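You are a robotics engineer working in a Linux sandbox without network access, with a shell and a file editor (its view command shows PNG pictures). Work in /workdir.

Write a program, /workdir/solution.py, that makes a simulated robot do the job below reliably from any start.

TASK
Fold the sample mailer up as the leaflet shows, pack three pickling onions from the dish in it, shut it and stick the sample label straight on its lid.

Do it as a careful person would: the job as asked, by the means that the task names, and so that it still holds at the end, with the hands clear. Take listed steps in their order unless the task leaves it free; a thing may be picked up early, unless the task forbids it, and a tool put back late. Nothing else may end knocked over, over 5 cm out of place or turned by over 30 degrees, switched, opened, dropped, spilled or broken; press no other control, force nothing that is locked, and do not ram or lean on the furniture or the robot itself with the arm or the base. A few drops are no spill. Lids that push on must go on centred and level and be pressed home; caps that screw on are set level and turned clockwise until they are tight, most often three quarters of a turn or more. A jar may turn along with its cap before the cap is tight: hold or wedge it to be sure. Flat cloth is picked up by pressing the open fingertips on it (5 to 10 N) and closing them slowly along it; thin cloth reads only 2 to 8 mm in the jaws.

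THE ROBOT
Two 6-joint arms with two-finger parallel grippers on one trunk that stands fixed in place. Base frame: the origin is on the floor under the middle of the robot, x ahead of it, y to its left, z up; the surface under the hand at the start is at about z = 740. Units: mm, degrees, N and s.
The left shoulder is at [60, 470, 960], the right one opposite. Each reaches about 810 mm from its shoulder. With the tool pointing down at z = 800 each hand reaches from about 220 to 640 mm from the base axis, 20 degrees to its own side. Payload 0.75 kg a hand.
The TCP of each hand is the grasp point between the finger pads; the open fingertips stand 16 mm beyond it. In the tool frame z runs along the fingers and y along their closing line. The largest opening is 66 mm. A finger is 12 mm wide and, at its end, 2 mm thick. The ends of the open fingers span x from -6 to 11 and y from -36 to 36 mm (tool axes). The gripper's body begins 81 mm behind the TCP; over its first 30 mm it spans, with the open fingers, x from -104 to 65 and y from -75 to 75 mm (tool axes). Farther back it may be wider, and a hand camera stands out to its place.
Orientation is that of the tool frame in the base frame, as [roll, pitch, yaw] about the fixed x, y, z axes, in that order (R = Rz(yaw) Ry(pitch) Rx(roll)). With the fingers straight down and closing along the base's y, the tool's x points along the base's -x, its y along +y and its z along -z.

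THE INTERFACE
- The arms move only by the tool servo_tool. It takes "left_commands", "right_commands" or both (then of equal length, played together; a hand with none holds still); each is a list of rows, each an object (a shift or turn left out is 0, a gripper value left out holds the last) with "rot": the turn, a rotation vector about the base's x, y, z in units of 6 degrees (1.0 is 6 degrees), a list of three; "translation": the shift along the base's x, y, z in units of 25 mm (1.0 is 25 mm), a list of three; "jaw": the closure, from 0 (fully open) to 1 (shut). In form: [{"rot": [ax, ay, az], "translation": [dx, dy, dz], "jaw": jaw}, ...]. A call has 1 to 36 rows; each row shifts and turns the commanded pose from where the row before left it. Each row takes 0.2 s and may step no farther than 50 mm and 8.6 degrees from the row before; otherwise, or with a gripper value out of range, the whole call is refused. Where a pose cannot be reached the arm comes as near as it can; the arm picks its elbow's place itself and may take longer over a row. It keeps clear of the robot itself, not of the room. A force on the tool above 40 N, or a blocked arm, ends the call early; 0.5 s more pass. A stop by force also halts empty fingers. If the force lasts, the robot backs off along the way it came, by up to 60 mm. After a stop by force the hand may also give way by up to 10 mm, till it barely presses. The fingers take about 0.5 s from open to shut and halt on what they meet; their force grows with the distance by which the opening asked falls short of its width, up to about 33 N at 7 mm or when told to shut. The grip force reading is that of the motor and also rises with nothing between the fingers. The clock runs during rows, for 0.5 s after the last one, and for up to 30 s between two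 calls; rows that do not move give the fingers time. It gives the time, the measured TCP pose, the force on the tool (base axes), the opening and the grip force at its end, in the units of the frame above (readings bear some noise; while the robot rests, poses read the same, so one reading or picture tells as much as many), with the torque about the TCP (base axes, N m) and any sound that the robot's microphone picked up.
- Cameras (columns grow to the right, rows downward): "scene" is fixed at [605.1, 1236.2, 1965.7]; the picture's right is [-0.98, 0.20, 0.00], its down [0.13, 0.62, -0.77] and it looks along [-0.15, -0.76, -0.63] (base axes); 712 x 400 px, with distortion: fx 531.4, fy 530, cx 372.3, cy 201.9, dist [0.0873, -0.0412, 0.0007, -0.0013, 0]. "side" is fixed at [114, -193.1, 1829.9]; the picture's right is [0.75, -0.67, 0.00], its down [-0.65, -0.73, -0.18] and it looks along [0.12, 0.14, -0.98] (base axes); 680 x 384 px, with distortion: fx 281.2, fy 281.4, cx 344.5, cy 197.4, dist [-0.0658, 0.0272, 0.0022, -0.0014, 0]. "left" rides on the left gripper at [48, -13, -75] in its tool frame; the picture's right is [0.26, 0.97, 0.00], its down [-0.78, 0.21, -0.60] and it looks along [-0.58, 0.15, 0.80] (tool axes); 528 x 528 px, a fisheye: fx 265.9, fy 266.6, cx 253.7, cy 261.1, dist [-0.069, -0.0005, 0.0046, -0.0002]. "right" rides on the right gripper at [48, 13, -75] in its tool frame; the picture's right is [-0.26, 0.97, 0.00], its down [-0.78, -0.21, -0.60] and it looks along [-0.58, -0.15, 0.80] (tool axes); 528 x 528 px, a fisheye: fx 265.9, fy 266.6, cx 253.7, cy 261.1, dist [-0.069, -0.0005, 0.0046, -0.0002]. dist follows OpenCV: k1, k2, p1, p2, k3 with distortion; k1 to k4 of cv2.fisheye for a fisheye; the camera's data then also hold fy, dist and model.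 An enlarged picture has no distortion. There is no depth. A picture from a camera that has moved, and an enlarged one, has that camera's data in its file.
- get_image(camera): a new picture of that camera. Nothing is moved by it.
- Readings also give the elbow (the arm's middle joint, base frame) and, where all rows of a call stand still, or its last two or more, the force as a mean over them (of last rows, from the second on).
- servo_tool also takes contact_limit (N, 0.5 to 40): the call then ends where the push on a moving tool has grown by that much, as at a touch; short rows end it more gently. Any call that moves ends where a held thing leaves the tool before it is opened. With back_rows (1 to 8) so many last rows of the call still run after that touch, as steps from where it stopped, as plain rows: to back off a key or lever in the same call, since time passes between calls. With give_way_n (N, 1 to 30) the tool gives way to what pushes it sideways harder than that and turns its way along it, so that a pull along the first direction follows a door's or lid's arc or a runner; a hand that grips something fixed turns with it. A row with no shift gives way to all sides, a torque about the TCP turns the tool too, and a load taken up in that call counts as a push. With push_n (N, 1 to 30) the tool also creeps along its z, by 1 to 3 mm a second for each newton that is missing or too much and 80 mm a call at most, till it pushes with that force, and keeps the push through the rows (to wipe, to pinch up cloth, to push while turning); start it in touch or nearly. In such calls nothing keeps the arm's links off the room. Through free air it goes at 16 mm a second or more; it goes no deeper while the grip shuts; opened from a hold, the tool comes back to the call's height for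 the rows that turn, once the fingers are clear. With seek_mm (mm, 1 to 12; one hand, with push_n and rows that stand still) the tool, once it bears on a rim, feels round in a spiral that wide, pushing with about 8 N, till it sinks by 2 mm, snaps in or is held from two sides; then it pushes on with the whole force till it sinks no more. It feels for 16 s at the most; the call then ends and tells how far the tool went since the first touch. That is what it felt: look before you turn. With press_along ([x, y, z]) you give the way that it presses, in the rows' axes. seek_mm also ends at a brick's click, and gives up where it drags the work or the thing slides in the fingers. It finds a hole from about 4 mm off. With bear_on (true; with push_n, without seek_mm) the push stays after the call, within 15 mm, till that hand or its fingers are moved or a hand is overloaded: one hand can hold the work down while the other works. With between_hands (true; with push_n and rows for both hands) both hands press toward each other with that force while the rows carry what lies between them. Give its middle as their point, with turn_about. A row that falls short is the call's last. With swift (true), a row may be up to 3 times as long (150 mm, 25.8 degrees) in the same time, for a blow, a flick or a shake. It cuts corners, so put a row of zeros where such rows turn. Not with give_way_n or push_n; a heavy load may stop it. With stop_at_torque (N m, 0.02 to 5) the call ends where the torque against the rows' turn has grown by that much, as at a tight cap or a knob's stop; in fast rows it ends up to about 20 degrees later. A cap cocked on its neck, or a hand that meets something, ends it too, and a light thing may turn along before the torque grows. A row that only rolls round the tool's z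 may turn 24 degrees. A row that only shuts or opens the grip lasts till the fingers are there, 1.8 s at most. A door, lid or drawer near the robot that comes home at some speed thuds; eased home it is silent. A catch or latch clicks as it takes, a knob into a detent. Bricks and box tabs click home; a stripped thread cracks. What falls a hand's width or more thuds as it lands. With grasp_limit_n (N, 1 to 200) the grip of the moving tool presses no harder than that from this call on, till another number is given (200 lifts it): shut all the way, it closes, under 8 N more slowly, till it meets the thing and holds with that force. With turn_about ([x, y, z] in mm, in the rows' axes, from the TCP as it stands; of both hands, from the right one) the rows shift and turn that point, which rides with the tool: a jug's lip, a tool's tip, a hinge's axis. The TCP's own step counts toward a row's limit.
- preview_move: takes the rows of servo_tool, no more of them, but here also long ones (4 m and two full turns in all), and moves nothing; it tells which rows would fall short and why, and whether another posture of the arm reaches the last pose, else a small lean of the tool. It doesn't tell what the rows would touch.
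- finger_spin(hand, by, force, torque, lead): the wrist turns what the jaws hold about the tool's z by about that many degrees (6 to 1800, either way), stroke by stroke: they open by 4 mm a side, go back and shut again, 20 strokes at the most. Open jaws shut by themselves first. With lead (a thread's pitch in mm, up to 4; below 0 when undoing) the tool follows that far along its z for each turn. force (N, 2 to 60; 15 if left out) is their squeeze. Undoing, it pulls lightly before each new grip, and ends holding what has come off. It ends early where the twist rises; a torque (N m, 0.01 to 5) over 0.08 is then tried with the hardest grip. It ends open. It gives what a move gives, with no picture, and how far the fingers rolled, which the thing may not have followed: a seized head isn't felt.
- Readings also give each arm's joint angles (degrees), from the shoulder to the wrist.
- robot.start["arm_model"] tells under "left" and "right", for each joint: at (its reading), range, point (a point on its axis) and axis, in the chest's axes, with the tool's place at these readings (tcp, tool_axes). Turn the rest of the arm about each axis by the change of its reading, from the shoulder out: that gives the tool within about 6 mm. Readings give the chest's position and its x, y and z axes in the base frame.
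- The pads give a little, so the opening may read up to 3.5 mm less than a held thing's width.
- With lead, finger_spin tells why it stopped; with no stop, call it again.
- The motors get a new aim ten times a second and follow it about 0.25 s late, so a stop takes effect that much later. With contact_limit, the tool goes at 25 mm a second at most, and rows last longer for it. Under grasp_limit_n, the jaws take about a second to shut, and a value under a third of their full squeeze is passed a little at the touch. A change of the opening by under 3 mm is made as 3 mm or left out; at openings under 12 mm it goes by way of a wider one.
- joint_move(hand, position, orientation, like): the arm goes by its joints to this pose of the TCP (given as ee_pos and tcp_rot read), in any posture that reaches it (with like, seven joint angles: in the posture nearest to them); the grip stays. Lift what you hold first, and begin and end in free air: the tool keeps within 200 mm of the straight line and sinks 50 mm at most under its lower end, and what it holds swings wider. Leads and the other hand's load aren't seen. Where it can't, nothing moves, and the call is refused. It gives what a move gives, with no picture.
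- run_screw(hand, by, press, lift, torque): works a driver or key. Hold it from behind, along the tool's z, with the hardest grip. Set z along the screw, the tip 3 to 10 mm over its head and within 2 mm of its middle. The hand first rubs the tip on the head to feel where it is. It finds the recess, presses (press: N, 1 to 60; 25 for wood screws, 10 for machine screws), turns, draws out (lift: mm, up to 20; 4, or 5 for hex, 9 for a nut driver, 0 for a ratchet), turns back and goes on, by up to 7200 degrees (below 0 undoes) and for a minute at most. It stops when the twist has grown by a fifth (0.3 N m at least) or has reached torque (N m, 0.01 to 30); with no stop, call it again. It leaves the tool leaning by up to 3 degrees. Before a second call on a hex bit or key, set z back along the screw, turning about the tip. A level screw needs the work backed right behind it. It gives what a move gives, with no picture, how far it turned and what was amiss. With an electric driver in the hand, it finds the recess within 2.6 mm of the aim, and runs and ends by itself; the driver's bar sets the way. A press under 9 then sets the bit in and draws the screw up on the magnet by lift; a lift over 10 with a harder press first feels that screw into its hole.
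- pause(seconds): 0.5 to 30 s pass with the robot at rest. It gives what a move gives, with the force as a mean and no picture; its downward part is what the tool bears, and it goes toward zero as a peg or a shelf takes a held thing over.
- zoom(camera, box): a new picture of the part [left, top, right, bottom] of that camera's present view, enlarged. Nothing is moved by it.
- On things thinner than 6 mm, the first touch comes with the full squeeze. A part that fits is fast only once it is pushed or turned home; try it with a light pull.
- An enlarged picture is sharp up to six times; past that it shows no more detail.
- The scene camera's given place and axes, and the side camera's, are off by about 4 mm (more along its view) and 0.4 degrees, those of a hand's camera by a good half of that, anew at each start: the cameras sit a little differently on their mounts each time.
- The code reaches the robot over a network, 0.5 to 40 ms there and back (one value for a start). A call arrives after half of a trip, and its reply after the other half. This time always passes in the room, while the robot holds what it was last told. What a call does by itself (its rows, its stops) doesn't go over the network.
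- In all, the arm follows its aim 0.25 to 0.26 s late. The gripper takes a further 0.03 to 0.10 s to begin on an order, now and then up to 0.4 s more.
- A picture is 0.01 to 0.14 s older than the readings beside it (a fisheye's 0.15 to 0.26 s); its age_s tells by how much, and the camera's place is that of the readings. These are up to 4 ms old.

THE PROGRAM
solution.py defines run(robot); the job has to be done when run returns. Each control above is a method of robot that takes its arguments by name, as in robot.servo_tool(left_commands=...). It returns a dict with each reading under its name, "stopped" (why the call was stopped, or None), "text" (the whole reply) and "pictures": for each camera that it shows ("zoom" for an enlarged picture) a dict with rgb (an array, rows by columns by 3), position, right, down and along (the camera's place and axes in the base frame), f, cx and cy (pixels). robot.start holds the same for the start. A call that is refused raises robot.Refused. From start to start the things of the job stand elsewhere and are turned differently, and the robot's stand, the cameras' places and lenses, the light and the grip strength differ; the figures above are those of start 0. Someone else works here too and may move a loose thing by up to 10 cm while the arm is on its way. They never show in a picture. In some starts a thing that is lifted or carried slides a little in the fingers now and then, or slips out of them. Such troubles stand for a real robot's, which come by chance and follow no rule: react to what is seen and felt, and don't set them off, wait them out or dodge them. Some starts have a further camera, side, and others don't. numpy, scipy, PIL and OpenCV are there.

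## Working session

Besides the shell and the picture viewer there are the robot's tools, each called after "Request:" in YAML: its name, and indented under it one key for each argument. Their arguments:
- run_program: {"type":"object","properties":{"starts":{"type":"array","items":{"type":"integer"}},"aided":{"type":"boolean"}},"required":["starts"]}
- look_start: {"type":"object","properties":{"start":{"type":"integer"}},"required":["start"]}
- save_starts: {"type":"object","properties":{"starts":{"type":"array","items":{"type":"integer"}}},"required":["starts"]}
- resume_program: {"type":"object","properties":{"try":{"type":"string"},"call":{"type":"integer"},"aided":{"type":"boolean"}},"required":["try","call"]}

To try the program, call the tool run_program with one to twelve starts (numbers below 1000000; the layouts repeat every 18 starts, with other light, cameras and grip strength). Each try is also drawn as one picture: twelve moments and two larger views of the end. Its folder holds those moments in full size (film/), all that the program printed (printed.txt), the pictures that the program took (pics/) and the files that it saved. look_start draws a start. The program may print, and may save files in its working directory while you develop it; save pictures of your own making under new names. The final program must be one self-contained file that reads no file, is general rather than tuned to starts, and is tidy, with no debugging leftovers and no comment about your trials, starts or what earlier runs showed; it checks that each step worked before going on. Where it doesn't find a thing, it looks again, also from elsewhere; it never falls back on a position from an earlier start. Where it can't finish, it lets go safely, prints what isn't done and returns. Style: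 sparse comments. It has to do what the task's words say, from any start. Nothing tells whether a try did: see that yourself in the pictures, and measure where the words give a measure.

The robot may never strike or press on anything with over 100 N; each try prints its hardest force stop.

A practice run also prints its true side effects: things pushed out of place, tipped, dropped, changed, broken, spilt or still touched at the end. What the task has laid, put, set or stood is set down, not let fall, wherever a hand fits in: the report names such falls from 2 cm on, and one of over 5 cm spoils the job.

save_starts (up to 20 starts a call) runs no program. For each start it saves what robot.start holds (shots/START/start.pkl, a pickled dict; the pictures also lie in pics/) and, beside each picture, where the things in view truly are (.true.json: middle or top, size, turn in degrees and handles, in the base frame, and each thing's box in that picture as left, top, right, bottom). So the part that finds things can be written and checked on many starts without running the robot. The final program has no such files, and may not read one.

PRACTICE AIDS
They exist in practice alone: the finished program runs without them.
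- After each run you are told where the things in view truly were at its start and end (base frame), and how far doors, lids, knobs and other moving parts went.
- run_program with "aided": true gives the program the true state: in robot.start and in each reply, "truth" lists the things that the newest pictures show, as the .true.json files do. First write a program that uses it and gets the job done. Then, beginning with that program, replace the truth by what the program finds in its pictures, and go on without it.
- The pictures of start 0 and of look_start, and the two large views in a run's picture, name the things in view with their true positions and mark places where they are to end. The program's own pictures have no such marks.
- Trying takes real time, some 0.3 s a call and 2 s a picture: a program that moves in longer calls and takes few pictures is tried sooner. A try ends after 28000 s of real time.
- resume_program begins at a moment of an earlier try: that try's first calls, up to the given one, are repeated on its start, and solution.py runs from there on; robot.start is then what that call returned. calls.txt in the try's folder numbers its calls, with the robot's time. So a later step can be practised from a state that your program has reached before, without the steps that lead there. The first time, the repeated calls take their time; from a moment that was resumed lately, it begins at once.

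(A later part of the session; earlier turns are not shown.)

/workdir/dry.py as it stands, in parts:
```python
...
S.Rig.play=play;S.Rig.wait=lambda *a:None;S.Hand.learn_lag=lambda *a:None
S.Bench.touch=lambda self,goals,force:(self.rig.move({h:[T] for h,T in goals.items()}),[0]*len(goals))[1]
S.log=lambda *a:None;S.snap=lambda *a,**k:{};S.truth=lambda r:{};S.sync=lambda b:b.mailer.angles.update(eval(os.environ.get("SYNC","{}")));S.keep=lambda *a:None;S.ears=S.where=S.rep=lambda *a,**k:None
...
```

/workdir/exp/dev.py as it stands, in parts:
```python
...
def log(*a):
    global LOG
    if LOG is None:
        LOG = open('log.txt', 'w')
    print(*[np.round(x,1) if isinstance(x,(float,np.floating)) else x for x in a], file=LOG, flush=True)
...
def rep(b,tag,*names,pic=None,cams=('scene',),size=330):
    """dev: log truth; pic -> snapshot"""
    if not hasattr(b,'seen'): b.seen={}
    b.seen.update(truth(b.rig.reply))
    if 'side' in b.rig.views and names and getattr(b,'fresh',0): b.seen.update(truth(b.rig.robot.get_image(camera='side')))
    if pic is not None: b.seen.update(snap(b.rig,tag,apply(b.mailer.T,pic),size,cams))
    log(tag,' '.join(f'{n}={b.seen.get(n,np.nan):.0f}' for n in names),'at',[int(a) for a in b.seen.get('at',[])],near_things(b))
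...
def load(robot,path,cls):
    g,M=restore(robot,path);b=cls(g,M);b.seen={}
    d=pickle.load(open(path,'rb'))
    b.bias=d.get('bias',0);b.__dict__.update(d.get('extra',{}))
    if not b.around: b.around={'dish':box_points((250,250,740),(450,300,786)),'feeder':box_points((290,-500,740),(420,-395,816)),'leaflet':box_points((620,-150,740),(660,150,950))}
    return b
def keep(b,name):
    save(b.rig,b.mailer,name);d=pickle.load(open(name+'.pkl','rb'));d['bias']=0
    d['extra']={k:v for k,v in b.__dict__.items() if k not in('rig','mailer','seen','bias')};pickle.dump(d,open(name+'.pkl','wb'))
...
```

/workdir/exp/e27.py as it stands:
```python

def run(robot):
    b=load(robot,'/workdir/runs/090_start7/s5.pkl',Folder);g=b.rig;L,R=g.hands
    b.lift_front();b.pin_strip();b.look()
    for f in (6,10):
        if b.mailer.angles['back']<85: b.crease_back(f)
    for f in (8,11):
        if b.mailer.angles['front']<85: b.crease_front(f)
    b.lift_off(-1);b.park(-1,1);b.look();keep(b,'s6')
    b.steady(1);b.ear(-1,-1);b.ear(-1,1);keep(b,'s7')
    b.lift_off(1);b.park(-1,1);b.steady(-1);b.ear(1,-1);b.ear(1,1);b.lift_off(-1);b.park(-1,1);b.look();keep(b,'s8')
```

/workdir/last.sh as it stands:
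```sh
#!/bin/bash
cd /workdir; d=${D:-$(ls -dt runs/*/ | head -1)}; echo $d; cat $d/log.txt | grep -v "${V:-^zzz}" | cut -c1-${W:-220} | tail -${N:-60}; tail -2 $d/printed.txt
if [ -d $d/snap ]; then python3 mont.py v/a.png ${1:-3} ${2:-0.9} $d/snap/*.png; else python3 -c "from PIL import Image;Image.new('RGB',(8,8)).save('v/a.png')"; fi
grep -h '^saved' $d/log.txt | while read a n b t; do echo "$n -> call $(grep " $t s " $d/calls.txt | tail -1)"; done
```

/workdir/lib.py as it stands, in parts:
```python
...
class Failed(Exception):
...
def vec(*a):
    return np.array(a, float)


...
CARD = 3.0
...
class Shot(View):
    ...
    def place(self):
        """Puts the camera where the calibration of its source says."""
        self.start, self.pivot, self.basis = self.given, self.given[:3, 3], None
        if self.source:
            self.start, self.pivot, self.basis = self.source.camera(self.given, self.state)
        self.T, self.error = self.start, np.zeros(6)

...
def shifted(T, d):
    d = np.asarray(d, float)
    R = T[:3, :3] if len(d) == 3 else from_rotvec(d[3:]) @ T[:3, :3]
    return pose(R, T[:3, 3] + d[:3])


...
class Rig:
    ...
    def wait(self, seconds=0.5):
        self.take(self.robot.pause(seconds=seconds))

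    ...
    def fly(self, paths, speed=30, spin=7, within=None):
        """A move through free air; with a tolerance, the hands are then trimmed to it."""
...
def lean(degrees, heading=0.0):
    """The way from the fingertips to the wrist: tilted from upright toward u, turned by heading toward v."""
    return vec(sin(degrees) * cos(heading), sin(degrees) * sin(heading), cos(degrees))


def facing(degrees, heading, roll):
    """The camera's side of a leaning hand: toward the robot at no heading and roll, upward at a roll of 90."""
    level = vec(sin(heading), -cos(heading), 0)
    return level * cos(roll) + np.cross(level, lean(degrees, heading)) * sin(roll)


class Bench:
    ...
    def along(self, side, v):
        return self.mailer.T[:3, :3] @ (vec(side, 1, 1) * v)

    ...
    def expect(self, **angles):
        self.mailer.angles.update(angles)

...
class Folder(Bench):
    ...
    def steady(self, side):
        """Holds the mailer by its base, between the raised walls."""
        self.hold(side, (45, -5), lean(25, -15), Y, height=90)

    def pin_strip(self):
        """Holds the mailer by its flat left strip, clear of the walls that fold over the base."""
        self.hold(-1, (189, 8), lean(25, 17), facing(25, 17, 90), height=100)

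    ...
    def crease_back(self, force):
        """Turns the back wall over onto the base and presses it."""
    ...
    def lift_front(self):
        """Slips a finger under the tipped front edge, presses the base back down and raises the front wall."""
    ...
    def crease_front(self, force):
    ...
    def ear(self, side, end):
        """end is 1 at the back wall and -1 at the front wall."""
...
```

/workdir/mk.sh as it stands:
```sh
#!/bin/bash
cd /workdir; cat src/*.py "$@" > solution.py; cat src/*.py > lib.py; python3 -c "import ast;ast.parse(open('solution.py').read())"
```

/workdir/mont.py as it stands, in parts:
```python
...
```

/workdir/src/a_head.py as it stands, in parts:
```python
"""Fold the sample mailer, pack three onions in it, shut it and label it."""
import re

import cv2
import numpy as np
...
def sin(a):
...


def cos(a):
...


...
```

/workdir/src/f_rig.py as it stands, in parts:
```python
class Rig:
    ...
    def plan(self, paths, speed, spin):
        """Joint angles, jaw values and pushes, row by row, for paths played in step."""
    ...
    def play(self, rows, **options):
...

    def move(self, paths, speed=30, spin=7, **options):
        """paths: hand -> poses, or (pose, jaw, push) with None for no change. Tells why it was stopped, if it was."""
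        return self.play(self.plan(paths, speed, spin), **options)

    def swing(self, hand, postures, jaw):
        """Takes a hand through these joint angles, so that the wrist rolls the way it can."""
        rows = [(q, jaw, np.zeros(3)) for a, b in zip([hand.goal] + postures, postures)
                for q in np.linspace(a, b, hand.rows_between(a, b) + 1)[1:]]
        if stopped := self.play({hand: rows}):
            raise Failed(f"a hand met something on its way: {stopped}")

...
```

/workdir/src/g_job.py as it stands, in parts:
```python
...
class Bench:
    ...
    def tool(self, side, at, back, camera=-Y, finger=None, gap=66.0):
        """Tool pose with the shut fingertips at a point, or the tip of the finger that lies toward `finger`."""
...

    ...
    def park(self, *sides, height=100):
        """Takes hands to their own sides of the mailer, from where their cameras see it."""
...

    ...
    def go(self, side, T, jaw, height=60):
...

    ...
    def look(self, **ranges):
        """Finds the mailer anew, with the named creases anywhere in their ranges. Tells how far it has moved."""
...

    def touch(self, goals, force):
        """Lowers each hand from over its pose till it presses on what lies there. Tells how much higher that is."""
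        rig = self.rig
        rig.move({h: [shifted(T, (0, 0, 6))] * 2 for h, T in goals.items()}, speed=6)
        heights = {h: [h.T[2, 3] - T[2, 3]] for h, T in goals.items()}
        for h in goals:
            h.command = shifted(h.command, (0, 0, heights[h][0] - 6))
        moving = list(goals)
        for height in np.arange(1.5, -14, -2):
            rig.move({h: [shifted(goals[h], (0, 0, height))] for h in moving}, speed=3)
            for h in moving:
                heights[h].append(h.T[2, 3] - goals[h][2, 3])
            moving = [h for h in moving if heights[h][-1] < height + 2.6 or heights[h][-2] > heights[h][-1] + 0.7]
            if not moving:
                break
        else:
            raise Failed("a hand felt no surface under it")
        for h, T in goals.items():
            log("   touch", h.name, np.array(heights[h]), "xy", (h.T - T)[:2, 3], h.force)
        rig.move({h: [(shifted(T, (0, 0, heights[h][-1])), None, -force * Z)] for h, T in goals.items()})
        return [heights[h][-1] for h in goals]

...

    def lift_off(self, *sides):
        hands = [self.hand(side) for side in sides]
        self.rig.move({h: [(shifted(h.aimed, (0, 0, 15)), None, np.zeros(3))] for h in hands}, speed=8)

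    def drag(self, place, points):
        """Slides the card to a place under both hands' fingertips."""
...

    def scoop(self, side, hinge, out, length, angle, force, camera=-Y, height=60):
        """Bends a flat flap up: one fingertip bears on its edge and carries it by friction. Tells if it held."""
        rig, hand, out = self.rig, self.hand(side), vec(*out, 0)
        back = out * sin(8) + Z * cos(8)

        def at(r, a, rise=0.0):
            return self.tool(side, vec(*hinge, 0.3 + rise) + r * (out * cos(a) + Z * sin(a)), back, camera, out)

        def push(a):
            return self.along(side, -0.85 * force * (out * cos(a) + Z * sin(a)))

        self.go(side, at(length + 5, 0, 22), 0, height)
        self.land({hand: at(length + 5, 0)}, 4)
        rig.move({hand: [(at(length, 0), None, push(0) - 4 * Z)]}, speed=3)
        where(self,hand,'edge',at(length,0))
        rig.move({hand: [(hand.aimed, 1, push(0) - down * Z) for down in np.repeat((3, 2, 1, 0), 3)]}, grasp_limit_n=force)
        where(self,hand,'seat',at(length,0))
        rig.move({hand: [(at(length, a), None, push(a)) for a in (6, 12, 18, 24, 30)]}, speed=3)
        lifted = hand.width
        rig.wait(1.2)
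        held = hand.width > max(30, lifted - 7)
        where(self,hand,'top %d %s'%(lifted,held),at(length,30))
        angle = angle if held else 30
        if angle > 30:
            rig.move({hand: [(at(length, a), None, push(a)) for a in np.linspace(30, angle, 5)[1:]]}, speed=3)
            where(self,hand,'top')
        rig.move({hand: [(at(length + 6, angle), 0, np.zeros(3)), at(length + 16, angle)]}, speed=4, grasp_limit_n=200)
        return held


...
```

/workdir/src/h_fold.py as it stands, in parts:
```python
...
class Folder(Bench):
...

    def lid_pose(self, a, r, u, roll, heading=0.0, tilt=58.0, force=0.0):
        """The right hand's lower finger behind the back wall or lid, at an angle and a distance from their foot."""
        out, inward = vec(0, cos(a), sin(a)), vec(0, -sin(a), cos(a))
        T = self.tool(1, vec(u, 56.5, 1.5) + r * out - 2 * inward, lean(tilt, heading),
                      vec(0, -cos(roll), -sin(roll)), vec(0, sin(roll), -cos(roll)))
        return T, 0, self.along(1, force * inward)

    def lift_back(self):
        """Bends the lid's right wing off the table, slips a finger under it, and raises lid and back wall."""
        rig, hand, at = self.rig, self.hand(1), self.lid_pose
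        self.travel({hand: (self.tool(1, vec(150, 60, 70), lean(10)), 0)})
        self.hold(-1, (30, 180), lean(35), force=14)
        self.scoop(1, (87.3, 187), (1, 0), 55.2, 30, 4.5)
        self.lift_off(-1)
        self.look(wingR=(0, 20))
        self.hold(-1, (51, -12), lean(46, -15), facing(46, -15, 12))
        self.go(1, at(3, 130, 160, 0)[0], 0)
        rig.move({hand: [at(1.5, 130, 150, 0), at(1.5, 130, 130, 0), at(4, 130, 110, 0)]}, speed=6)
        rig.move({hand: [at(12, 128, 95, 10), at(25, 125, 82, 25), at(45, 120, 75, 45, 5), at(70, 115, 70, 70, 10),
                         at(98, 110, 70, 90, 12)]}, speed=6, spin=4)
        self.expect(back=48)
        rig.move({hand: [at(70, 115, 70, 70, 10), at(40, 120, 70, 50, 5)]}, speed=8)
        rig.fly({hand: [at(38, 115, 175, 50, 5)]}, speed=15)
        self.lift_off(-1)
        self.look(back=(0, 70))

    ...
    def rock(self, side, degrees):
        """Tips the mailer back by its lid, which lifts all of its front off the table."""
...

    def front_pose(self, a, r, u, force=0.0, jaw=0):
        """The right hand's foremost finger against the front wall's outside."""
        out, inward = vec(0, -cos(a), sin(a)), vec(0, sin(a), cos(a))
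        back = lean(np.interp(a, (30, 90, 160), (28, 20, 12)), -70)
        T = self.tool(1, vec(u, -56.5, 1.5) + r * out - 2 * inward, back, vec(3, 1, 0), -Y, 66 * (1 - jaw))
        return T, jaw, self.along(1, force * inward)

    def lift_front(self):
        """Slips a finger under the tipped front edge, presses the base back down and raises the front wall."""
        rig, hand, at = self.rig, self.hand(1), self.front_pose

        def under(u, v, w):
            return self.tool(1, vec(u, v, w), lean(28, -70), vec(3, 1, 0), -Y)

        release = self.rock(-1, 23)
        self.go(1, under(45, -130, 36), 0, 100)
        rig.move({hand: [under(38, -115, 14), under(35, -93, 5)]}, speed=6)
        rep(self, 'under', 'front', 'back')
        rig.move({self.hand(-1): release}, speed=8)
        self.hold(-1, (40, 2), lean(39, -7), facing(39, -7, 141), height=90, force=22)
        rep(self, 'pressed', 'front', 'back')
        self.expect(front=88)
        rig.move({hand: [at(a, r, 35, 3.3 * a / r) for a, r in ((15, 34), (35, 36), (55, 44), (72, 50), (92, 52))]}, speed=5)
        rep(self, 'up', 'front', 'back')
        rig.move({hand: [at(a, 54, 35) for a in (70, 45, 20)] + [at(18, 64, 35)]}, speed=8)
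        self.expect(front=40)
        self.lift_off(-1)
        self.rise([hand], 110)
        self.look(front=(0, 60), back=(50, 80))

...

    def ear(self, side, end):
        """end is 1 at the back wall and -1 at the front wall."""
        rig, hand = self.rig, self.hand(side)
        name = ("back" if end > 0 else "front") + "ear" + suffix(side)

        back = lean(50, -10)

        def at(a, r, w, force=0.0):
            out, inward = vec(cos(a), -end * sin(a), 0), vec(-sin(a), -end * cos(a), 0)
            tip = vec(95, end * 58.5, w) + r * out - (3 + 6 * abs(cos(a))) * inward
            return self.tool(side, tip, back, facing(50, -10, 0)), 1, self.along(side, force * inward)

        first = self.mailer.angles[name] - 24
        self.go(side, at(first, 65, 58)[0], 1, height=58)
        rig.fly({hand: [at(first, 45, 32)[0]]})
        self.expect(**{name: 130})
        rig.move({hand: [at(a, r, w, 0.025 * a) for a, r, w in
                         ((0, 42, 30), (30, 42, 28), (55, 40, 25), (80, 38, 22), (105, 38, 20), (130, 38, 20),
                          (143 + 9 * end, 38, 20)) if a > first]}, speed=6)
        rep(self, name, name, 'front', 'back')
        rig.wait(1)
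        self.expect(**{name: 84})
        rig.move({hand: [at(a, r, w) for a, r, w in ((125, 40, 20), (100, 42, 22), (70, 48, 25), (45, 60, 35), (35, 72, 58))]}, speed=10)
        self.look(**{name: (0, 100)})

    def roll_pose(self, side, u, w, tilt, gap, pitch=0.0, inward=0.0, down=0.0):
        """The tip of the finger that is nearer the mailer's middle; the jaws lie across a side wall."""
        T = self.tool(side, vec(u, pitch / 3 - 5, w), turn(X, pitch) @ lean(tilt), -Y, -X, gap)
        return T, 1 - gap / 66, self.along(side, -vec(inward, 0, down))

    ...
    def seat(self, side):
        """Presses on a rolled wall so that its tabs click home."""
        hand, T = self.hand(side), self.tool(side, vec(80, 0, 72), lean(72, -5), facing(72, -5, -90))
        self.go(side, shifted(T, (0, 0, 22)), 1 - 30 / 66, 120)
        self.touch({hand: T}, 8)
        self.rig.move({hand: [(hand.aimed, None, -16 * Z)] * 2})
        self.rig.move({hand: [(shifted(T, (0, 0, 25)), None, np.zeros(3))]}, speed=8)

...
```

Request:
resume_program:
  try: "092_start7"
  call: 163
  aided: true

```text
start 7: the program ran to its end; ended at 218 s after 5 calls; force stops 0; side effects: ship box is still touched; ship box front is still touched; picture: runs/093_start7/film.png
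truly, at the start (base frame, mm): sample mailer middle [338.0, -23.0, 741.0], turned -60.0 degrees; pickling onion middle [272.0, 278.0, 764.0], turned -90.0 degrees; sample mailer inside top [341.0, -21.0, 743.0], turned -60.0 degrees; pickling onion middle [348.0, 272.0, 765.0], turned -90.0 degrees; pickling onion middle [424.0, 277.0, 763.0], turned -90.0 degrees; sample label middle [338.0, -425.0, 815.0], turned -69.0 degrees; sample mailer front wall middle [261.0, -67.0, 741.0], turned to 0.0 degrees (shut 90.0, open 0.0); sample mailer right outer wall middle [403.0, -136.0, 741.0], turned to -0.0 degrees (shut 90.0, open 0.0); sample mailer right front ear middle [322.0, -170.0, 741.0], turned to -0.0 degrees (shut 90.0, open 0.0); dish middle [348.0, 277.0, 749.0], turned -90.0 degrees; sample mailer right wall top middle [421.0, -167.0, 741.0], turned to 0.0 degrees (shut 90.0, open 0.0); sample mailer left back ear middle [353.0, 125.0, 741.0], turned to 0.0 degrees (shut 90.0, open 0.0); sample mailer left lid wing middle [435.0, 162.0, 741.0], turned to 0.0 degrees (shut 90.0, open 0.0); sample mailer back wall middle [415.0, 22.0, 741.0], turned to -0.0 degrees (shut 90.0, open 0.0); sample mailer right back ear middle [473.0, -83.0, 741.0], turned to 0.0 degrees (shut 90.0, open 0.0); sample mailer right inner wall middle [439.0, -198.0, 741.0], turned to 0.0 degrees (shut 90.0, open 0.0)
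truly, at the end (base frame, mm): sample mailer middle [415.0, -48.0, 743.0], turned -84.0 degrees; pickling onion middle [272.0, 278.0, 764.0], turned -90.0 degrees; sample mailer inside top [419.0, -48.0, 745.0], turned -84.0 degrees; pickling onion middle [348.0, 272.0, 765.0], turned -90.0 degrees; pickling onion middle [424.0, 277.0, 763.0], turned -90.0 degrees; sample label middle [338.0, -425.0, 815.0], turned -69.0 degrees; sample mailer front wall middle [328.0, -57.0, 752.0], turned to 10.7 degrees (shut 90.0, open 0.0); sample mailer left outer wall middle [403.0, 82.0, 744.0], turned to 0.9 degrees (shut 90.0, open 0.0); sample mailer back wall middle [489.0, -41.0, 769.0], turned to 59.5 degrees (shut 90.0, open 0.0); sample mailer left front ear middle [317.0, 63.0, 752.0], turned to 0.1 degrees (shut 90.0, open 0.0); sample mailer right front ear middle [341.0, -176.0, 752.0], turned to 0.1 degrees (shut 90.0, open 0.0); sample mailer left back ear middle [478.0, 79.0, 766.0], turned to -5.6 degrees (shut 90.0, open 0.0); sample mailer left wall top middle [399.0, 118.0, 744.0], turned to 0.7 degrees (shut 90.0, open 0.0); sample mailer right outer wall middle [428.0, -178.0, 743.0], turned to -0.0 degrees (shut 90.0, open 0.0); sample mailer left inner wall middle [396.0, 153.0, 745.0], turned to 0.2 degrees (shut 90.0, open 0.0); sample mailer lid middle [535.0, -36.0, 843.0], turned to -0.2 degrees (shut 90.0, open 0.0)
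truly, parts that move: sample mailer front wall turns from 90 (shut) to 0 (open) degrees: 0 at the start, 0 to 10.7 on the way, 10.7 at the end; sample mailer right outer wall turns from 90 (shut) to 0 (open) degrees: -0 at the start, -0 to -0 on the way, -0 at the end; sample mailer right front ear turns from 90 (shut) to 0 (open) degrees: -0 at the start, -0 to 0.1 on the way, 0.1 at the end; sample mailer right wall top turns from 90 (shut) to 0 (open) degrees: 0 at the start, 0 to 0.9 on the way, 0.9 at the end; sample mailer left back ear turns from 90 (shut) to 0 (open) degrees: 0 at the start, -6.1 to 0 on the way, -5.6 at the end; sample mailer left lid wing turns from 90 (shut) to 0 (open) degrees: 0 at the start, 0 to 0.2 on the way, 0.2 at the end; sample mailer back wall turns from 90 (shut) to 0 (open) degrees: -0 at the start, -0 to 68.3 on the way, 59.5 at the end; sample mailer right back ear turns from 90 (shut) to 0 (open) degrees: 0 at the start, -6.1 to 0 on the way, -5.7 at the end
```

```bash
cd /workdir && V=zzz W=400 N=70 ./last.sh 2 1
```

```text
runs/093_start7/
[46.7, 47.0, 0.0, 87.0, 62.5, 26.6, 138.5] [397.5, -3.5, 759.6] [-3.4, 4.6, 10.3]
   hold {'at': (415.0, -48.0, 743.0, -84.0, 2), 'front': 10.7, 'outerL': 0.9, 'back': 59.5, 'frontearL': 0.1, 'frontearR': 0.1, 'backearL': -5.6, 'topL': 0.7, 'outerR': -0.0, 'innerL': 0.2, 'lid': -0.2}
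```

View /workdir/v/a.png

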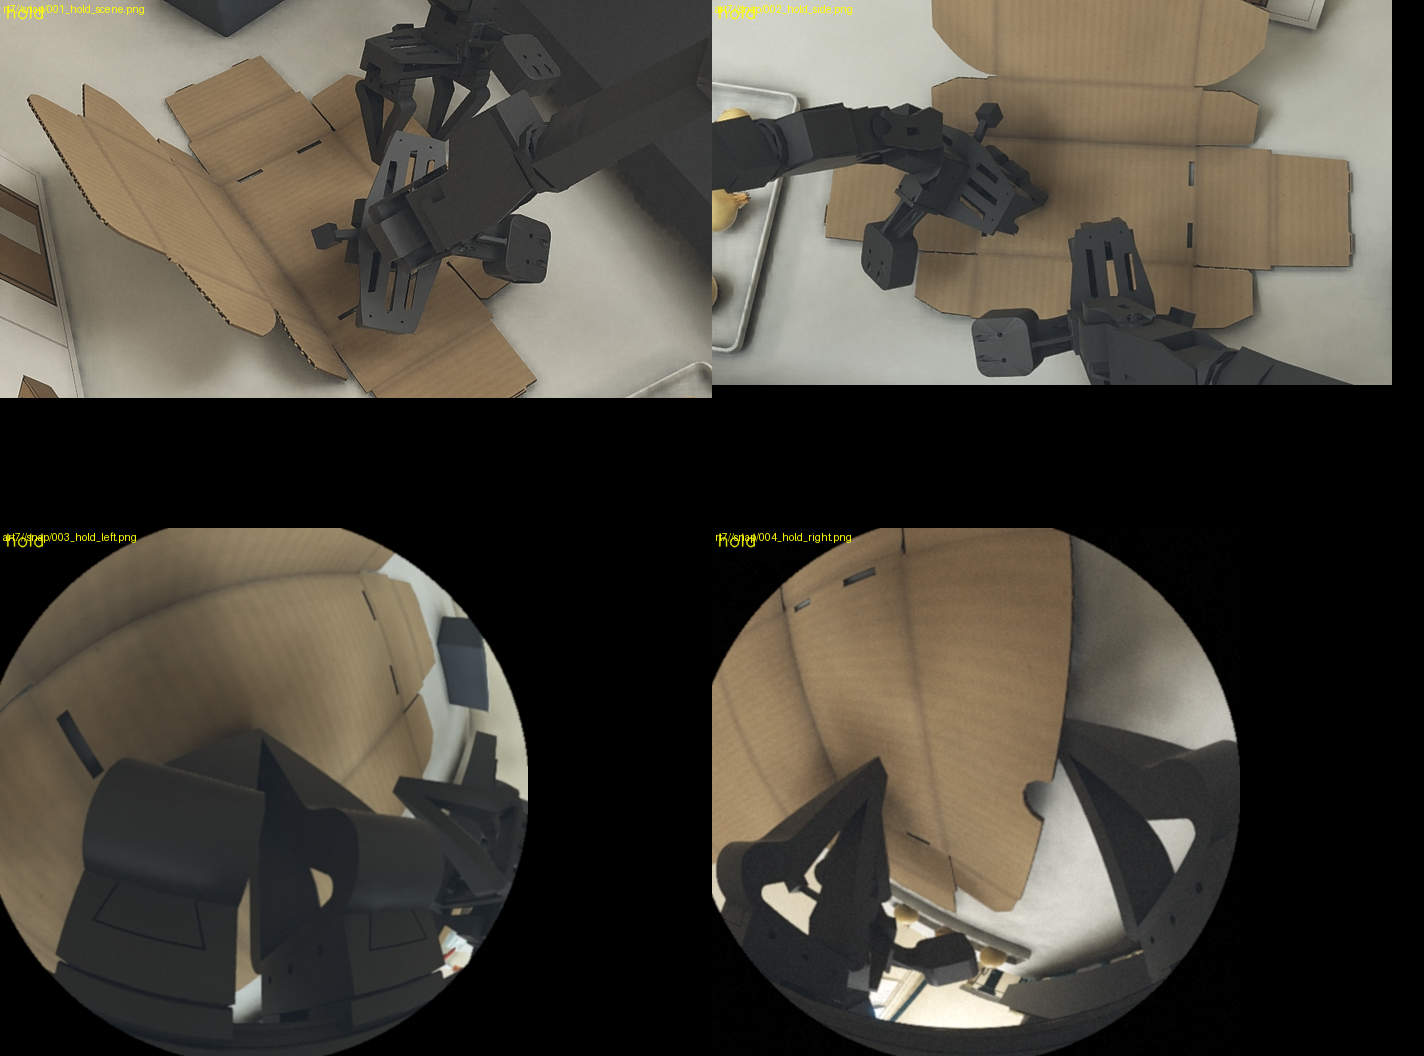

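```bash
cd /workdir && python3 - <<'E'
s=open('src/g_job.py').read()
a=s.index('    def touch(self');b=s.index('    def lift_off(')
s=s[:a]+'''    def touch(self, goals, force, gap=6):
        """Lowers each hand from over its pose till it presses on what lies there. Tells how much higher that is."""
        rig = self.rig
        rig.move({h: [shifted(T, (0, 0, gap))] * 2 for h, T in goals.items()}, speed=6)
        heights = {h: [h.T[2, 3] - T[2, 3]] for h, T in goals.items()}
        for h in goals:
            h.command = shifted(h.command, (0, 0, np.clip(heights[h][0] - gap, -6, 3)))
        moving = list(goals)
        for height in [*np.arange(gap - 4.5, 2, -4), *np.arange(1.5, -14, -2)]:
            rig.move({h: [shifted(goals[h], (0, 0, height))] for h in moving}, speed=4)
            for h in moving:
                heights[h].append(h.T[2, 3] - goals[h][2, 3])
            moving = [h for h in moving if heights[h][-1] < height + 2.6 or heights[h][-2] > heights[h][-1] + 0.7]
            if not moving:
                break
        else:
            raise Failed("a hand felt no surface under it")
        for h, T in goals.items():
            log("   touch", h.name, np.array(heights[h]), "xy", (h.T - T)[:2, 3], h.force)
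        self.press({h: shifted(T, (0, 0, heights[h][-1])) for h, T in goals.items()}, force)
        return [heights[h][-1] for h in goals]

    def press(self, goals, force):
        """Pushes down with that force, or as near to it as leaves a margin to the robot's force stop."""
        push = min(force, 10)
        while goals:
            self.rig.move({h: [(T, None, -push * Z)] for h, T in goals.items()})
            log("   touch press", push, [h.force for h in goals])
            goals = {h: T for h, T in goals.items() if push < force and np.linalg.norm(h.force) < 25}
            push = min(force, push + 4)

    def land(self, goals, force, gap=6):
        """A touch at table level, which also corrects the hands' height."""
        for hand, height in zip(goals, self.touch(goals, force, gap)):
            hand.local[2] -= height

    def hold(self, side, at, back, camera=-Y, height=60, force=18, gap=6):
        """Presses the card on the table with one hand's shut fingertips."""
        hand, T = self.hand(side), self.tool(side, vec(*at, CARD + 1), back, camera)
        self.go(side, shifted(T, (0, 0, gap + 16)), 1, height)
        self.land({hand: T}, force, gap)

'''+s[b:]
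open('src/g_job.py','w').write(s)
s=open('src/h_fold.py').read()
s=s.replace('''height=90, force=22)
        rep(self, 'pressed', 'front', 'back')
''','''height=90, force=22, gap=18)
        rep(self, 'pressed', 'front', 'back')
        self.look(front=(0, 30))
''')
s=s.replace("self.rig.move({hand: [(hand.aimed, None, -16 * Z)] * 2})","self.press({hand: hand.aimed}, 16)")
open('src/h_fold.py','w').write(s)
s=open('src/f_rig.py').read()
a=s.index('    def move(self');b=s.index('    def swing(')
s=s[:a]+'''    def move(self, paths, speed=30, spin=7, **options):
        """paths: hand -> poses, or (pose, jaw, push) with None for no change. Tells why it was stopped, if it was."""
        holders = {h: h.push for h in self.hands if h not in paths and h.push.any()}
        stopped = self.play(self.plan(paths, speed, spin), **options)
        if stopped and holders:
            self.play(self.plan({h: [(h.aimed, None, 0.7 * push)] for h, push in holders.items()}, speed, spin))
        return stopped

'''+s[b:]
open('src/f_rig.py','w').write(s)
s=open('dry.py').read()
s=s.replace("lambda self,goals,force:","lambda self,goals,force,gap=6:")
open('dry.py','w').write(s)
E
./mk.sh exp/dev.py exp/e27.py
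```

```text
(no output)
```

Request:
resume_program:
  try: "090_start7"
  call: 144
  aided: true

```text
start 7: the program crashed; ended at 259 s after 62 calls; force stops 0; side effects: ship box left inner is still touched; picture: runs/094_start7/film.png
truly, at the start (base frame, mm): sample mailer middle [338.0, -23.0, 741.0], turned -60.0 degrees; pickling onion middle [272.0, 278.0, 764.0], turned -90.0 degrees; sample mailer inside top [341.0, -21.0, 743.0], turned -60.0 degrees; pickling onion middle [348.0, 272.0, 765.0], turned -90.0 degrees; pickling onion middle [424.0, 277.0, 763.0], turned -90.0 degrees; sample label middle [338.0, -425.0, 815.0], turned -69.0 degrees; sample mailer front wall middle [261.0, -67.0, 741.0], turned to 0.0 degrees (shut 90.0, open 0.0); sample mailer right outer wall middle [403.0, -136.0, 741.0], turned to -0.0 degrees (shut 90.0, open 0.0); sample mailer right front ear middle [322.0, -170.0, 741.0], turned to -0.0 degrees (shut 90.0, open 0.0); dish middle [348.0, 277.0, 749.0], turned -90.0 degrees; sample mailer right wall top middle [421.0, -167.0, 741.0], turned to 0.0 degrees (shut 90.0, open 0.0); sample mailer left back ear middle [353.0, 125.0, 741.0], turned to 0.0 degrees (shut 90.0, open 0.0); sample mailer left lid wing middle [435.0, 162.0, 741.0], turned to 0.0 degrees (shut 90.0, open 0.0); sample mailer back wall middle [415.0, 22.0, 741.0], turned to -0.0 degrees (shut 90.0, open 0.0); sample mailer right back ear middle [473.0, -83.0, 741.0], turned to 0.0 degrees (shut 90.0, open 0.0); sample mailer right inner wall middle [439.0, -198.0, 741.0], turned to 0.0 degrees (shut 90.0, open 0.0)
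truly, at the end (base frame, mm): sample mailer middle [422.0, -34.0, 742.0], turned -76.0 degrees; pickling onion middle [272.0, 278.0, 764.0], turned -90.0 degrees; sample mailer inside top [426.0, -33.0, 743.0], turned -76.0 degrees; pickling onion middle [348.0, 272.0, 765.0], turned -90.0 degrees; pickling onion middle [424.0, 277.0, 763.0], turned -90.0 degrees; sample label middle [338.0, -425.0, 815.0], turned -69.0 degrees; sample mailer left inner wall middle [375.0, 162.0, 741.0], turned to 0.6 degrees (shut 90.0, open 0.0); sample mailer left wall top middle [383.0, 128.0, 741.0], turned to -0.5 degrees (shut 90.0, open 0.0); sample mailer left outer wall middle [391.0, 93.0, 741.0], turned to -0.0 degrees (shut 90.0, open 0.0); sample mailer right lid wing middle [555.0, -116.0, 849.0], turned to 6.6 degrees (shut 90.0, open 0.0); sample mailer left back ear middle [465.0, 99.0, 768.0], turned to -5.5 degrees (shut 90.0, open 0.0); sample mailer right back ear middle [521.0, -134.0, 768.0], turned to -5.5 degrees (shut 90.0, open 0.0); sample mailer left front ear middle [315.0, 64.0, 761.0], turned to 0.1 degrees (shut 90.0, open 0.0); dish middle [348.0, 277.0, 749.0], turned -90.0 degrees; sample mailer right inner wall middle [469.0, -231.0, 742.0], turned to -0.0 degrees (shut 90.0, open 0.0); sample mailer right wall top middle [461.0, -197.0, 742.0], turned to 0.5 degrees (shut 90.0, open 0.0)
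truly, parts that move: sample mailer front wall turns from 90 (shut) to 0 (open) degrees: 0 at the start, 0 to 80.3 on the way, 38.1 at the end; sample mailer right outer wall turns from 90 (shut) to 0 (open) degrees: -0 at the start, -0 to -0 on the way, 0 at the end; sample mailer right front ear turns from 90 (shut) to 0 (open) degrees: -0 at the start, -0 to 0.1 on the way, 0.1 at the end; sample mailer right wall top turns from 90 (shut) to 0 (open) degrees: 0 at the start, 0 to 0.9 on the way, 0.5 at the end; sample mailer left back ear turns from 90 (shut) to 0 (open) degrees: 0 at the start, -6.1 to 0 on the way, -5.5 at the end; sample mailer left lid wing turns from 90 (shut) to 0 (open) degrees: 0 at the start, 0 to 0.2 on the way, 0.2 at the end; sample mailer back wall turns from 90 (shut) to 0 (open) degrees: -0 at the start, -0 to 68.3 on the way, 62.3 at the end; sample mailer right back ear turns from 90 (shut) to 0 (open) degrees: 0 at the start, -6.1 to 0 on the way, -5.5 at the end
Traceback (most recent call last):
  File "solution.py", line 1407, in run
    if b.mailer.angles['back']<85: b.crease_back(f)
                                   ~~~~~~~~~~~~~^^^
  File "solution.py", line 1100, in crease_back
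    rig.fly({hand: [beside(70)]}, speed=15)
    ~~~~~~~^^^^^^^^^^^^^^^^^^^^^^^^^^^^^^^^
  File "solution.py", line 806, in fly
    rows = self.plan(paths, speed, spin)
  File "solution.py", line 768, in plan
    raise OutOfReach(f"the {hand.name} hand can't reach {np.round(target[:3, 3])} ({np.round(q[hand])})")
<run_path>.OutOfReach: the right hand can't reach [ 555. -110.  850.] ([ 20.  67.  36.  58.  84. -64.])
```

```bash
cd /workdir && V=zzz W=170 N=70 ./last.sh
```

```text
runs/094_start7/
under front=0 back=59 at [406, -44, 754, -89, 13] 
   touch left [18.8 16.4 13.9 11.6  9.3  7.9  6.7  5.4  4.6  3.5  2.9] xy [ 5.7 -6.1] [-1.8  2.8 11.8]
   touch press 10 [array([ 6.1, -8.2,  0.8])]
   touch press 14 [array([-1.9,  2. , 19.8])]
   touch press 18 [array([-4.3,  4.9, 25.5])]
pressed front=11 back=62 at [414, -39, 741, -81, 0] 
look1 lift_front [417 -41 -81] err [ 3.2 -2.1 -0.2] sup 372 front=11/11~1
up front=80 back=62 at [423, -35, 741, -77, 0] 
look2 lift_front [425 -36 -77] err [ 3.6 -2.3 -0.6] sup 571 front=37/38~1 back=62/62~0
   touch left [ 5.4  1.4 -0.2 -1.7 -2.  -2.1] xy [ 2.4 -1.5] [-6.   5.9 11.6]
   touch press 10 [array([ 2.8, -3.7, 12.2])]
   touch press 14 [array([ 4.5, -6.7, 16.7])]
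   touch press 18 [array([ 7.1, -5.9, 22. ])]
look3 run [425 -36 -77] err [ 3.1 -1.6 -0.6] sup 556
    raise OutOfReach(f"the {hand.name} hand can't reach {np.round(target[:3, 3])} ({np.round(q[hand])})")
<run_path>.OutOfReach: the right hand can't reach [ 555. -110.  850.] ([ 20.  67.  36.  58.  84. -64.])
```

```bash
cd /workdir && python3 - <<'E'
s=open('src/g_job.py').read()
s=s.replace('''    def scoop(self''','''    def bring(self, place, points, within=(10, 10, 4)):
        """Drags the card till it lies at a place."""
        for _ in range(5):
            if np.all(np.abs(self.mailer.place - place) <= within):
                return
            self.drag(np.array(place, float), points)
            self.park(1, -1, height=70)
            self.look()
        raise Failed("the mailer won't slide to where it can be worked on")

    def scoop(self''')
open('src/g_job.py','w').write(s)
E
cat > exp/e27.py <<'E'

def run(robot):
    b=load(robot,'/workdir/runs/090_start7/s5.pkl',Folder);g=b.rig;L,R=g.hands
    b.lift_front();b.bring((390,-45,-90),(150,-5));keep(b,'s5b');b.pin_strip();b.look()
    for f in (6,10):
        if b.mailer.angles['back']<85: b.crease_back(f)
    for f in (8,11):
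        if b.mailer.angles['front']<85: b.crease_front(f)
    b.lift_off(-1);b.park(-1,1);b.look();keep(b,'s6')
    b.steady(1);b.ear(-1,-1);b.ear(-1,1);keep(b,'s7')
    b.lift_off(1);b.park(-1,1);b.steady(-1);b.ear(1,-1);b.ear(1,1);b.lift_off(-1);b.park(-1,1);b.look();keep(b,'s8')
E
./mk.sh exp/dev.py exp/e27.py; sed -i 's/feeder.,np.maximum(290-U/feeder'"'"',np.maximum(320-U/' dry.py; SYNC="dict(back=80,front=45)" LIM=4 python3 dry.py | grep -A5 '!\|FAIL' | grep -v 'fing-[a-zA-Z]* -*[0-9]*$'
```

```text
  ! crease_front>go>travel 1164 r:platform 3
  ! crease_front>go>travel 1164 r:platform 3
```

Request:
resume_program:
  try: "090_start7"
  call: 144
  aided: true

```text
start 7: the program ran to its end; ended at 494 s after 212 calls; force stops 1, the hardest at 40 N; side effects: none; picture: runs/095_start7/film.png
truly, at the start (base frame, mm): sample mailer middle [338.0, -23.0, 741.0], turned -60.0 degrees; pickling onion middle [272.0, 278.0, 764.0], turned -90.0 degrees; sample mailer inside top [341.0, -21.0, 743.0], turned -60.0 degrees; pickling onion middle [348.0, 272.0, 765.0], turned -90.0 degrees; pickling onion middle [424.0, 277.0, 763.0], turned -90.0 degrees; sample label middle [338.0, -425.0, 815.0], turned -69.0 degrees; sample mailer front wall middle [261.0, -67.0, 741.0], turned to 0.0 degrees (shut 90.0, open 0.0); sample mailer right outer wall middle [403.0, -136.0, 741.0], turned to -0.0 degrees (shut 90.0, open 0.0); sample mailer right front ear middle [322.0, -170.0, 741.0], turned to -0.0 degrees (shut 90.0, open 0.0); dish middle [348.0, 277.0, 749.0], turned -90.0 degrees; sample mailer right wall top middle [421.0, -167.0, 741.0], turned to 0.0 degrees (shut 90.0, open 0.0); sample mailer left back ear middle [353.0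, 125.0, 741.0], turned to 0.0 degrees (shut 90.0, open 0.0); sample mailer left lid wing middle [435.0, 162.0, 741.0], turned to 0.0 degrees (shut 90.0, open 0.0); sample mailer back wall middle [415.0, 22.0, 741.0], turned to -0.0 degrees (shut 90.0, open 0.0); sample mailer right back ear middle [473.0, -83.0, 741.0], turned to 0.0 degrees (shut 90.0, open 0.0); sample mailer right inner wall middle [439.0, -198.0, 741.0], turned to 0.0 degrees (shut 90.0, open 0.0)
truly, at the end (base frame, mm): sample mailer middle [387.0, -40.0, 741.0], turned -88.0 degrees; pickling onion middle [272.0, 278.0, 764.0], turned -90.0 degrees; sample mailer inside top [391.0, -39.0, 743.0], turned -88.0 degrees; pickling onion middle [348.0, 272.0, 765.0], turned -90.0 degrees; pickling onion middle [424.0, 277.0, 763.0], turned -90.0 degrees; sample label middle [341.0, -425.0, 815.0], turned -73.0 degrees; sample mailer left inner wall middle [378.0, 162.0, 742.0], turned to 0.1 degrees (shut 90.0, open 0.0); sample mailer right inner wall middle [395.0, -241.0, 742.0], turned to -0.1 degrees (shut 90.0, open 0.0); label feeder middle [378.0, -414.0, 777.0], turned -73.0 degrees; dish middle [348.0, 277.0, 749.0], turned -90.0 degrees; sample mailer left wall top middle [379.0, 127.0, 742.0], turned to -0.2 degrees (shut 90.0, open 0.0); sample mailer right wall top middle [394.0, -206.0, 742.0], turned to 0.5 degrees (shut 90.0, open 0.0); sample mailer left lid wing middle [471.0, 75.0, 857.0], turned to 0.1 degrees (shut 90.0, open 0.0); sample mailer right lid wing middle [477.0, -147.0, 858.0], turned to 8.6 degrees (shut 90.0, open 0.0); sample mailer left outer wall middle [381.0, 91.0, 742.0], turned to 0.1 degrees (shut 90.0, open 0.0); sample mailer left back ear middle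 [424.0, 62.0, 778.0], turned to 78.4 degrees (shut 90.0, open 0.0)
truly, parts that move: sample mailer front wall turns from 90 (shut) to 0 (open) degrees: 0 at the start, 0 to 18.4 on the way, 12.9 at the end; sample mailer right outer wall turns from 90 (shut) to 0 (open) degrees: -0 at the start, -0.1 to 0.1 on the way, 0 at the end; sample mailer right front ear turns from 90 (shut) to 0 (open) degrees: -0 at the start, -0 to 0.1 on the way, 0 at the end; sample mailer right wall top turns from 90 (shut) to 0 (open) degrees: 0 at the start, 0 to 0.9 on the way, 0.5 at the end; sample mailer left back ear turns from 90 (shut) to 0 (open) degrees: 0 at the start, -35.8 to 145.6 on the way, 78.4 at the end; sample mailer left lid wing turns from 90 (shut) to 0 (open) degrees: 0 at the start, 0 to 0.2 on the way, 0.1 at the end; sample mailer back wall turns from 90 (shut) to 0 (open) degrees: -0 at the start, -0 to 87.2 on the way, 74.1 at the end; sample mailer right back ear turns from 90 (shut) to 0 (open) degrees: 0 at the start, -35.8 to 146.4 on the way, 79 at the end
```

```bash
cd /workdir && V=touch W=170 N=70 ./last.sh
```

```text
runs/095_start7/
under front=0 back=59 at [405, -44, 754, -89, 13] 
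pressed front=12 back=61 at [413, -42, 741, -83, 0] 
look1 lift_front [417 -44 -83] err [ 4.2 -2.2 -0.1] sup 505 front=12/12~1
STOP stopped in row 6 (left hand): the force on the tool passed its limit a
up front=6 back=62 at [418, -39, 741, -80, 0] 
look2 lift_front [420 -39 -80] err [ 2.9 -2.3 -0.1] sup 566 front=19/18~1 back=62/63~0
look3 bring [394 -42 -87] err [ 3.5 -1.3 -0.3] sup 608
saved s5b t 263.2
look4 run [395 -43 -87] err [ 3.4 -0.4 -0.5] sup 535
over wingR=3 backearR=-25 lid=-0 back=63 at [392, -43, 741, -87, 0] 
look5 crease_back [395 -43 -88] err [ 3.5 -1.4 -0.6] sup 557 back=82/nan~0 backearR=-10/-9~1 backearL=-11/-9~2
over wingR=5 backearR=-36 lid=-0 back=63 at [392, -42, 741, -87, 0] 
look6 crease_back [395 -43 -88] err [ 3.7 -1.2  0.3] sup 568 back=87/nan~0 backearR=-18/-17~1 backearL=-16/-17~2
over front=13 back=87 at [391, -42, 742, -88, 0] 
look7 crease_front [394 -44 -88] err [ 3.  -2.   0.2] sup 376 front=24/13~4 frontearR=-2/nan~4 frontearL=-3/0~3
over front=13 back=87 at [391, -42, 741, -88, 0] 
look8 crease_front [394 -44 -88] err [ 2.7 -2.1  0.1] sup 381 front=24/13~4 frontearR=-3/nan~4 frontearL=-14/0~6
look9 run [394 -42 -88] err [ 3.  -1.1  0.3] sup 470
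saved s6 t 372.7
frontearL frontearL=0 front=13 back=87 at [390, -42, 741, -88, 0] r:cam-wingR 9
look10 ear [394 -43 -88] err [ 3.5 -1.2  0.3] sup 532 frontearL=-2/0~2
backearL backearL=145 front=13 back=73 at [390, -42, 741, -88, 0] 
look11 ear [393 -44 -88] err [ 3.2 -1.8  0.2] sup 327 back=86/73 backearL=83/78~5
saved s7 t 419.6
frontearR frontearR=0 front=13 back=73 at [389, -44, 741, -88, 0] 
look12 ear [392 -45 -88] err [ 3.2 -1.3  0.3] sup 442 back=85/73 frontearR=-0/0~2
backearR backearR=146 front=13 back=74 at [389, -44, 741, -88, 0] r:lump-wingR 10
look13 ear [392 -45 -88] err [ 2.9 -2.  -0.7] sup 429 backearR=84/79~2
look14 run [390 -40 -88] err [ 3.  -0.4  0.3] sup 617
saved s8 t 493.6
s5b -> call 206 263.2 s servo_tool
s6 -> call 276 372.7 s servo_tool
s7 -> call 307 419.6 s zoom
s8 -> call 354 493.6 s zoom
```

```bash
cd /workdir && cp src/h_fold.py exp/h_fold_v1.py && python3 - <<'E'
s=open('src/h_fold.py').read()
a=s.index('    def lid_pose(');b=s.index('    def lift_back(')
s=s[:a]+'''    def wall_pose(self, end, a, r, u, roll, heading=0.0, tilt=58.0, force=0.0):
        """The right hand's lower finger outside the back (end 1) or front wall, at an angle and a distance from its foot."""
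        flip, out, inward = vec(1, end, 1), vec(0, cos(a), sin(a)), vec(0, -sin(a), cos(a))
        T = self.tool(1, flip * (vec(u, 56.5, 1.5) + r * out - 2 * inward), flip * lean(tilt, heading),
                      vec(0, -cos(roll), -end * sin(roll)), flip * vec(0, sin(roll), -cos(roll)))
        return T, 0, self.along(1, force * flip * inward)

'''+s[b:]
s=s.replace("self.hand(1), self.lid_pose","self.hand(1), partial(self.wall_pose, 1)")
a=s.index('    def front_pose(');b=s.index('    def ear(')
s=s[:a]+'''    def pin_base(self, gap=6):
        """Holds the base near the back wall, where the front wall won't reach."""
        self.hold(-1, (45, 22), lean(30, -15), Y, height=90, gap=gap)

    def lift_front(self):
        """Slips a finger under the tipped front wall, presses the base back down and raises the wall."""
        rig, hand, at = self.rig, self.hand(1), partial(self.wall_pose, -1)
        release = self.rock(-1, 31)
        self.go(1, at(22, 45, 175, 18, 0, 66)[0], 0)
        rig.move({hand: [at(22, 45, 78, 18, 0, 66)]}, speed=10)
        rep(self, 'under', 'front', 'back', pic=(60, -60, 30))
        rig.move({self.hand(-1): release}, speed=8)
        rep(self, 'released', 'front', 'back', pic=(60, -60, 30))
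        self.pin_base(22)
        rep(self, 'pressed', 'front', 'back', 'frontearR', pic=(60, -60, 30))
        self.look(front=(0, 40), frontearR=(0, 40), back=(45, 80))
        rig.move({hand: [at(30, 46, 76, 28, 0, 65), at(45, 48, 74, 45, 5, 62), at(70, 50, 72, 70, 10)]}, speed=5, spin=4)
        rep(self, 'up', 'front', 'back', 'frontearR', pic=(60, -60, 30))

    def crease_front(self, force):
        rig, hand, at = self.rig, self.hand(1), partial(self.wall_pose, -1)
        over = [at(95, 50, 72, 88, 12), at(120, 50, 72, 96, 22, 50, 1), at(140, 50, 72, 100, 28, 44, 3)]
        self.expect(front=145)
        rig.move({hand: over + [at(146 + 2 * force, 50, 72, 102, 30, 42, force)]}, speed=5, spin=4)
        rig.wait(1)
        rep(self, 'over', 'front', 'back', 'frontearR', pic=(60, -60, 30))
        self.expect(front=86)
        rig.move({hand: [(T, 0, np.zeros(3)) for T, _, _ in over[::-1]] + [at(62, 52, 72, 70, 10)]}, speed=10)
        self.look(front=(40, 100), frontearL=(-20, 0), frontearR=(-20, 30))

'''+s[b:]
a=s.index('        back = lean(50, -10)\n');b=s.index('    def roll_pose(')
s=s[:a]+'''        def at(a, r, w, force=0.0):
            out, inward = vec(cos(a), -end * sin(a), 0), vec(-sin(a), -end * cos(a), 0)
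            tip = vec(95, end * 58.5, w) + r * out - (3 + 6 * abs(cos(a))) * inward
            T = self.tool(side, tip, lean(46, -10), facing(46, -10, 0))
            return T, 1, self.along(side, force * (inward - 0.3 * Z))

        first = self.mailer.angles[name] - 24
        self.go(side, at(first, 65, 58)[0], 1, height=58)
        rig.fly({hand: [at(first, 45, 32)[0]]})
        self.expect(**{name: 130})
        path = [at(a, r, w, 0.02 * a) for a, r, w in ((0, 42, 28), (30, 42, 24), (55, 40, 18), (80, 38, 13), (105, 38, 11), (130, 38, 11))
                if a > first]
        rig.move({hand: path + [at(150 + force, 38, 11, force)]}, speed=6)
        rig.wait(1)
        self.fresh = 1
        rep(self, name, name, 'front', 'back')
        self.fresh = 0
        self.expect(**{name: 84})
        rig.move({hand: [at(a, r, w) for a, r, w in ((125, 40, 12), (100, 42, 16), (70, 48, 25), (45, 60, 35), (35, 72, 58))]}, speed=10)
        self.look(**{name: (0, 100), "back" if end > 0 else "front": (65, 95)})

'''+s[b:]
s=s.replace("def ear(self, side, end):","def ear(self, side, end, force):")
open('src/h_fold.py','w').write(s)
s=open('src/a_head.py').read()
s=s.replace('import re\n','import re\nfrom functools import partial\n')
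open('src/a_head.py','w').write(s)
E
cat > exp/e27.py <<'E'

def run(robot):
    b=load(robot,'/workdir/runs/090_start7/s5.pkl',Folder);g=b.rig;L,R=g.hands
    b.lift_front()
    for f in (8,11):
        b.crease_front(f)
        if b.mailer.angles['front']>85: break
    g.fly({R:[b.wall_pose(-1,62,52,175,70,10)]});b.lift_off(-1);b.park(1,-1);b.look();keep(b,'s5b')
    b.pin_strip();b.look()
    for f in (7,10):
        if b.mailer.angles['back']<85: b.crease_back(f)
    b.lift_off(-1);b.park(-1,1);b.look();keep(b,'s6')
    b.steady(1);b.ear(-1,-1,4);b.ear(-1,1,4);keep(b,'s7')
E
./mk.sh exp/dev.py exp/e27.py; SYNC="dict(back=62,front=85)" LIM=6 python3 dry.py | grep -A5 '!\|FAIL'
```

```text
  ! lift_front>rock 1138 l:rail-wingL -2, l:fing-lid -7, l:fing-wingL -6
  ! lift_front>go>travel>cross>swing 1139 r:feeder -8
  ! lift_front>go>travel 1139 r:feeder -16
  ! lift_front 1142 l:fing-wingL -6
  ! crease_front 1154 l:fing-front -3, r:fing-front -3
  ! crease_front 1158 r:fing-frontearR -4
  ! crease_front 1154 l:fing-front -3
  ! crease_front 1158 r:fing-frontearR -6
  !  808 r:feeder -32
  ! crease_back 1114 r:fing-wingR -5, r:fing-back -4
  ! crease_back 1118 r:rail-wingR -15, r:fing-lid 4
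  ! crease_back 1114 r:fing-lid -4, r:fing-wingR -5, r:fing-back -4
  ! crease_back 1118 r:rail-wingR -15
  ! ear 1178 l:fing-frontearL -6
  ! ear 1174 l:fing-backearL -4
  ! ear 1178 l:lump-wingL 4
```

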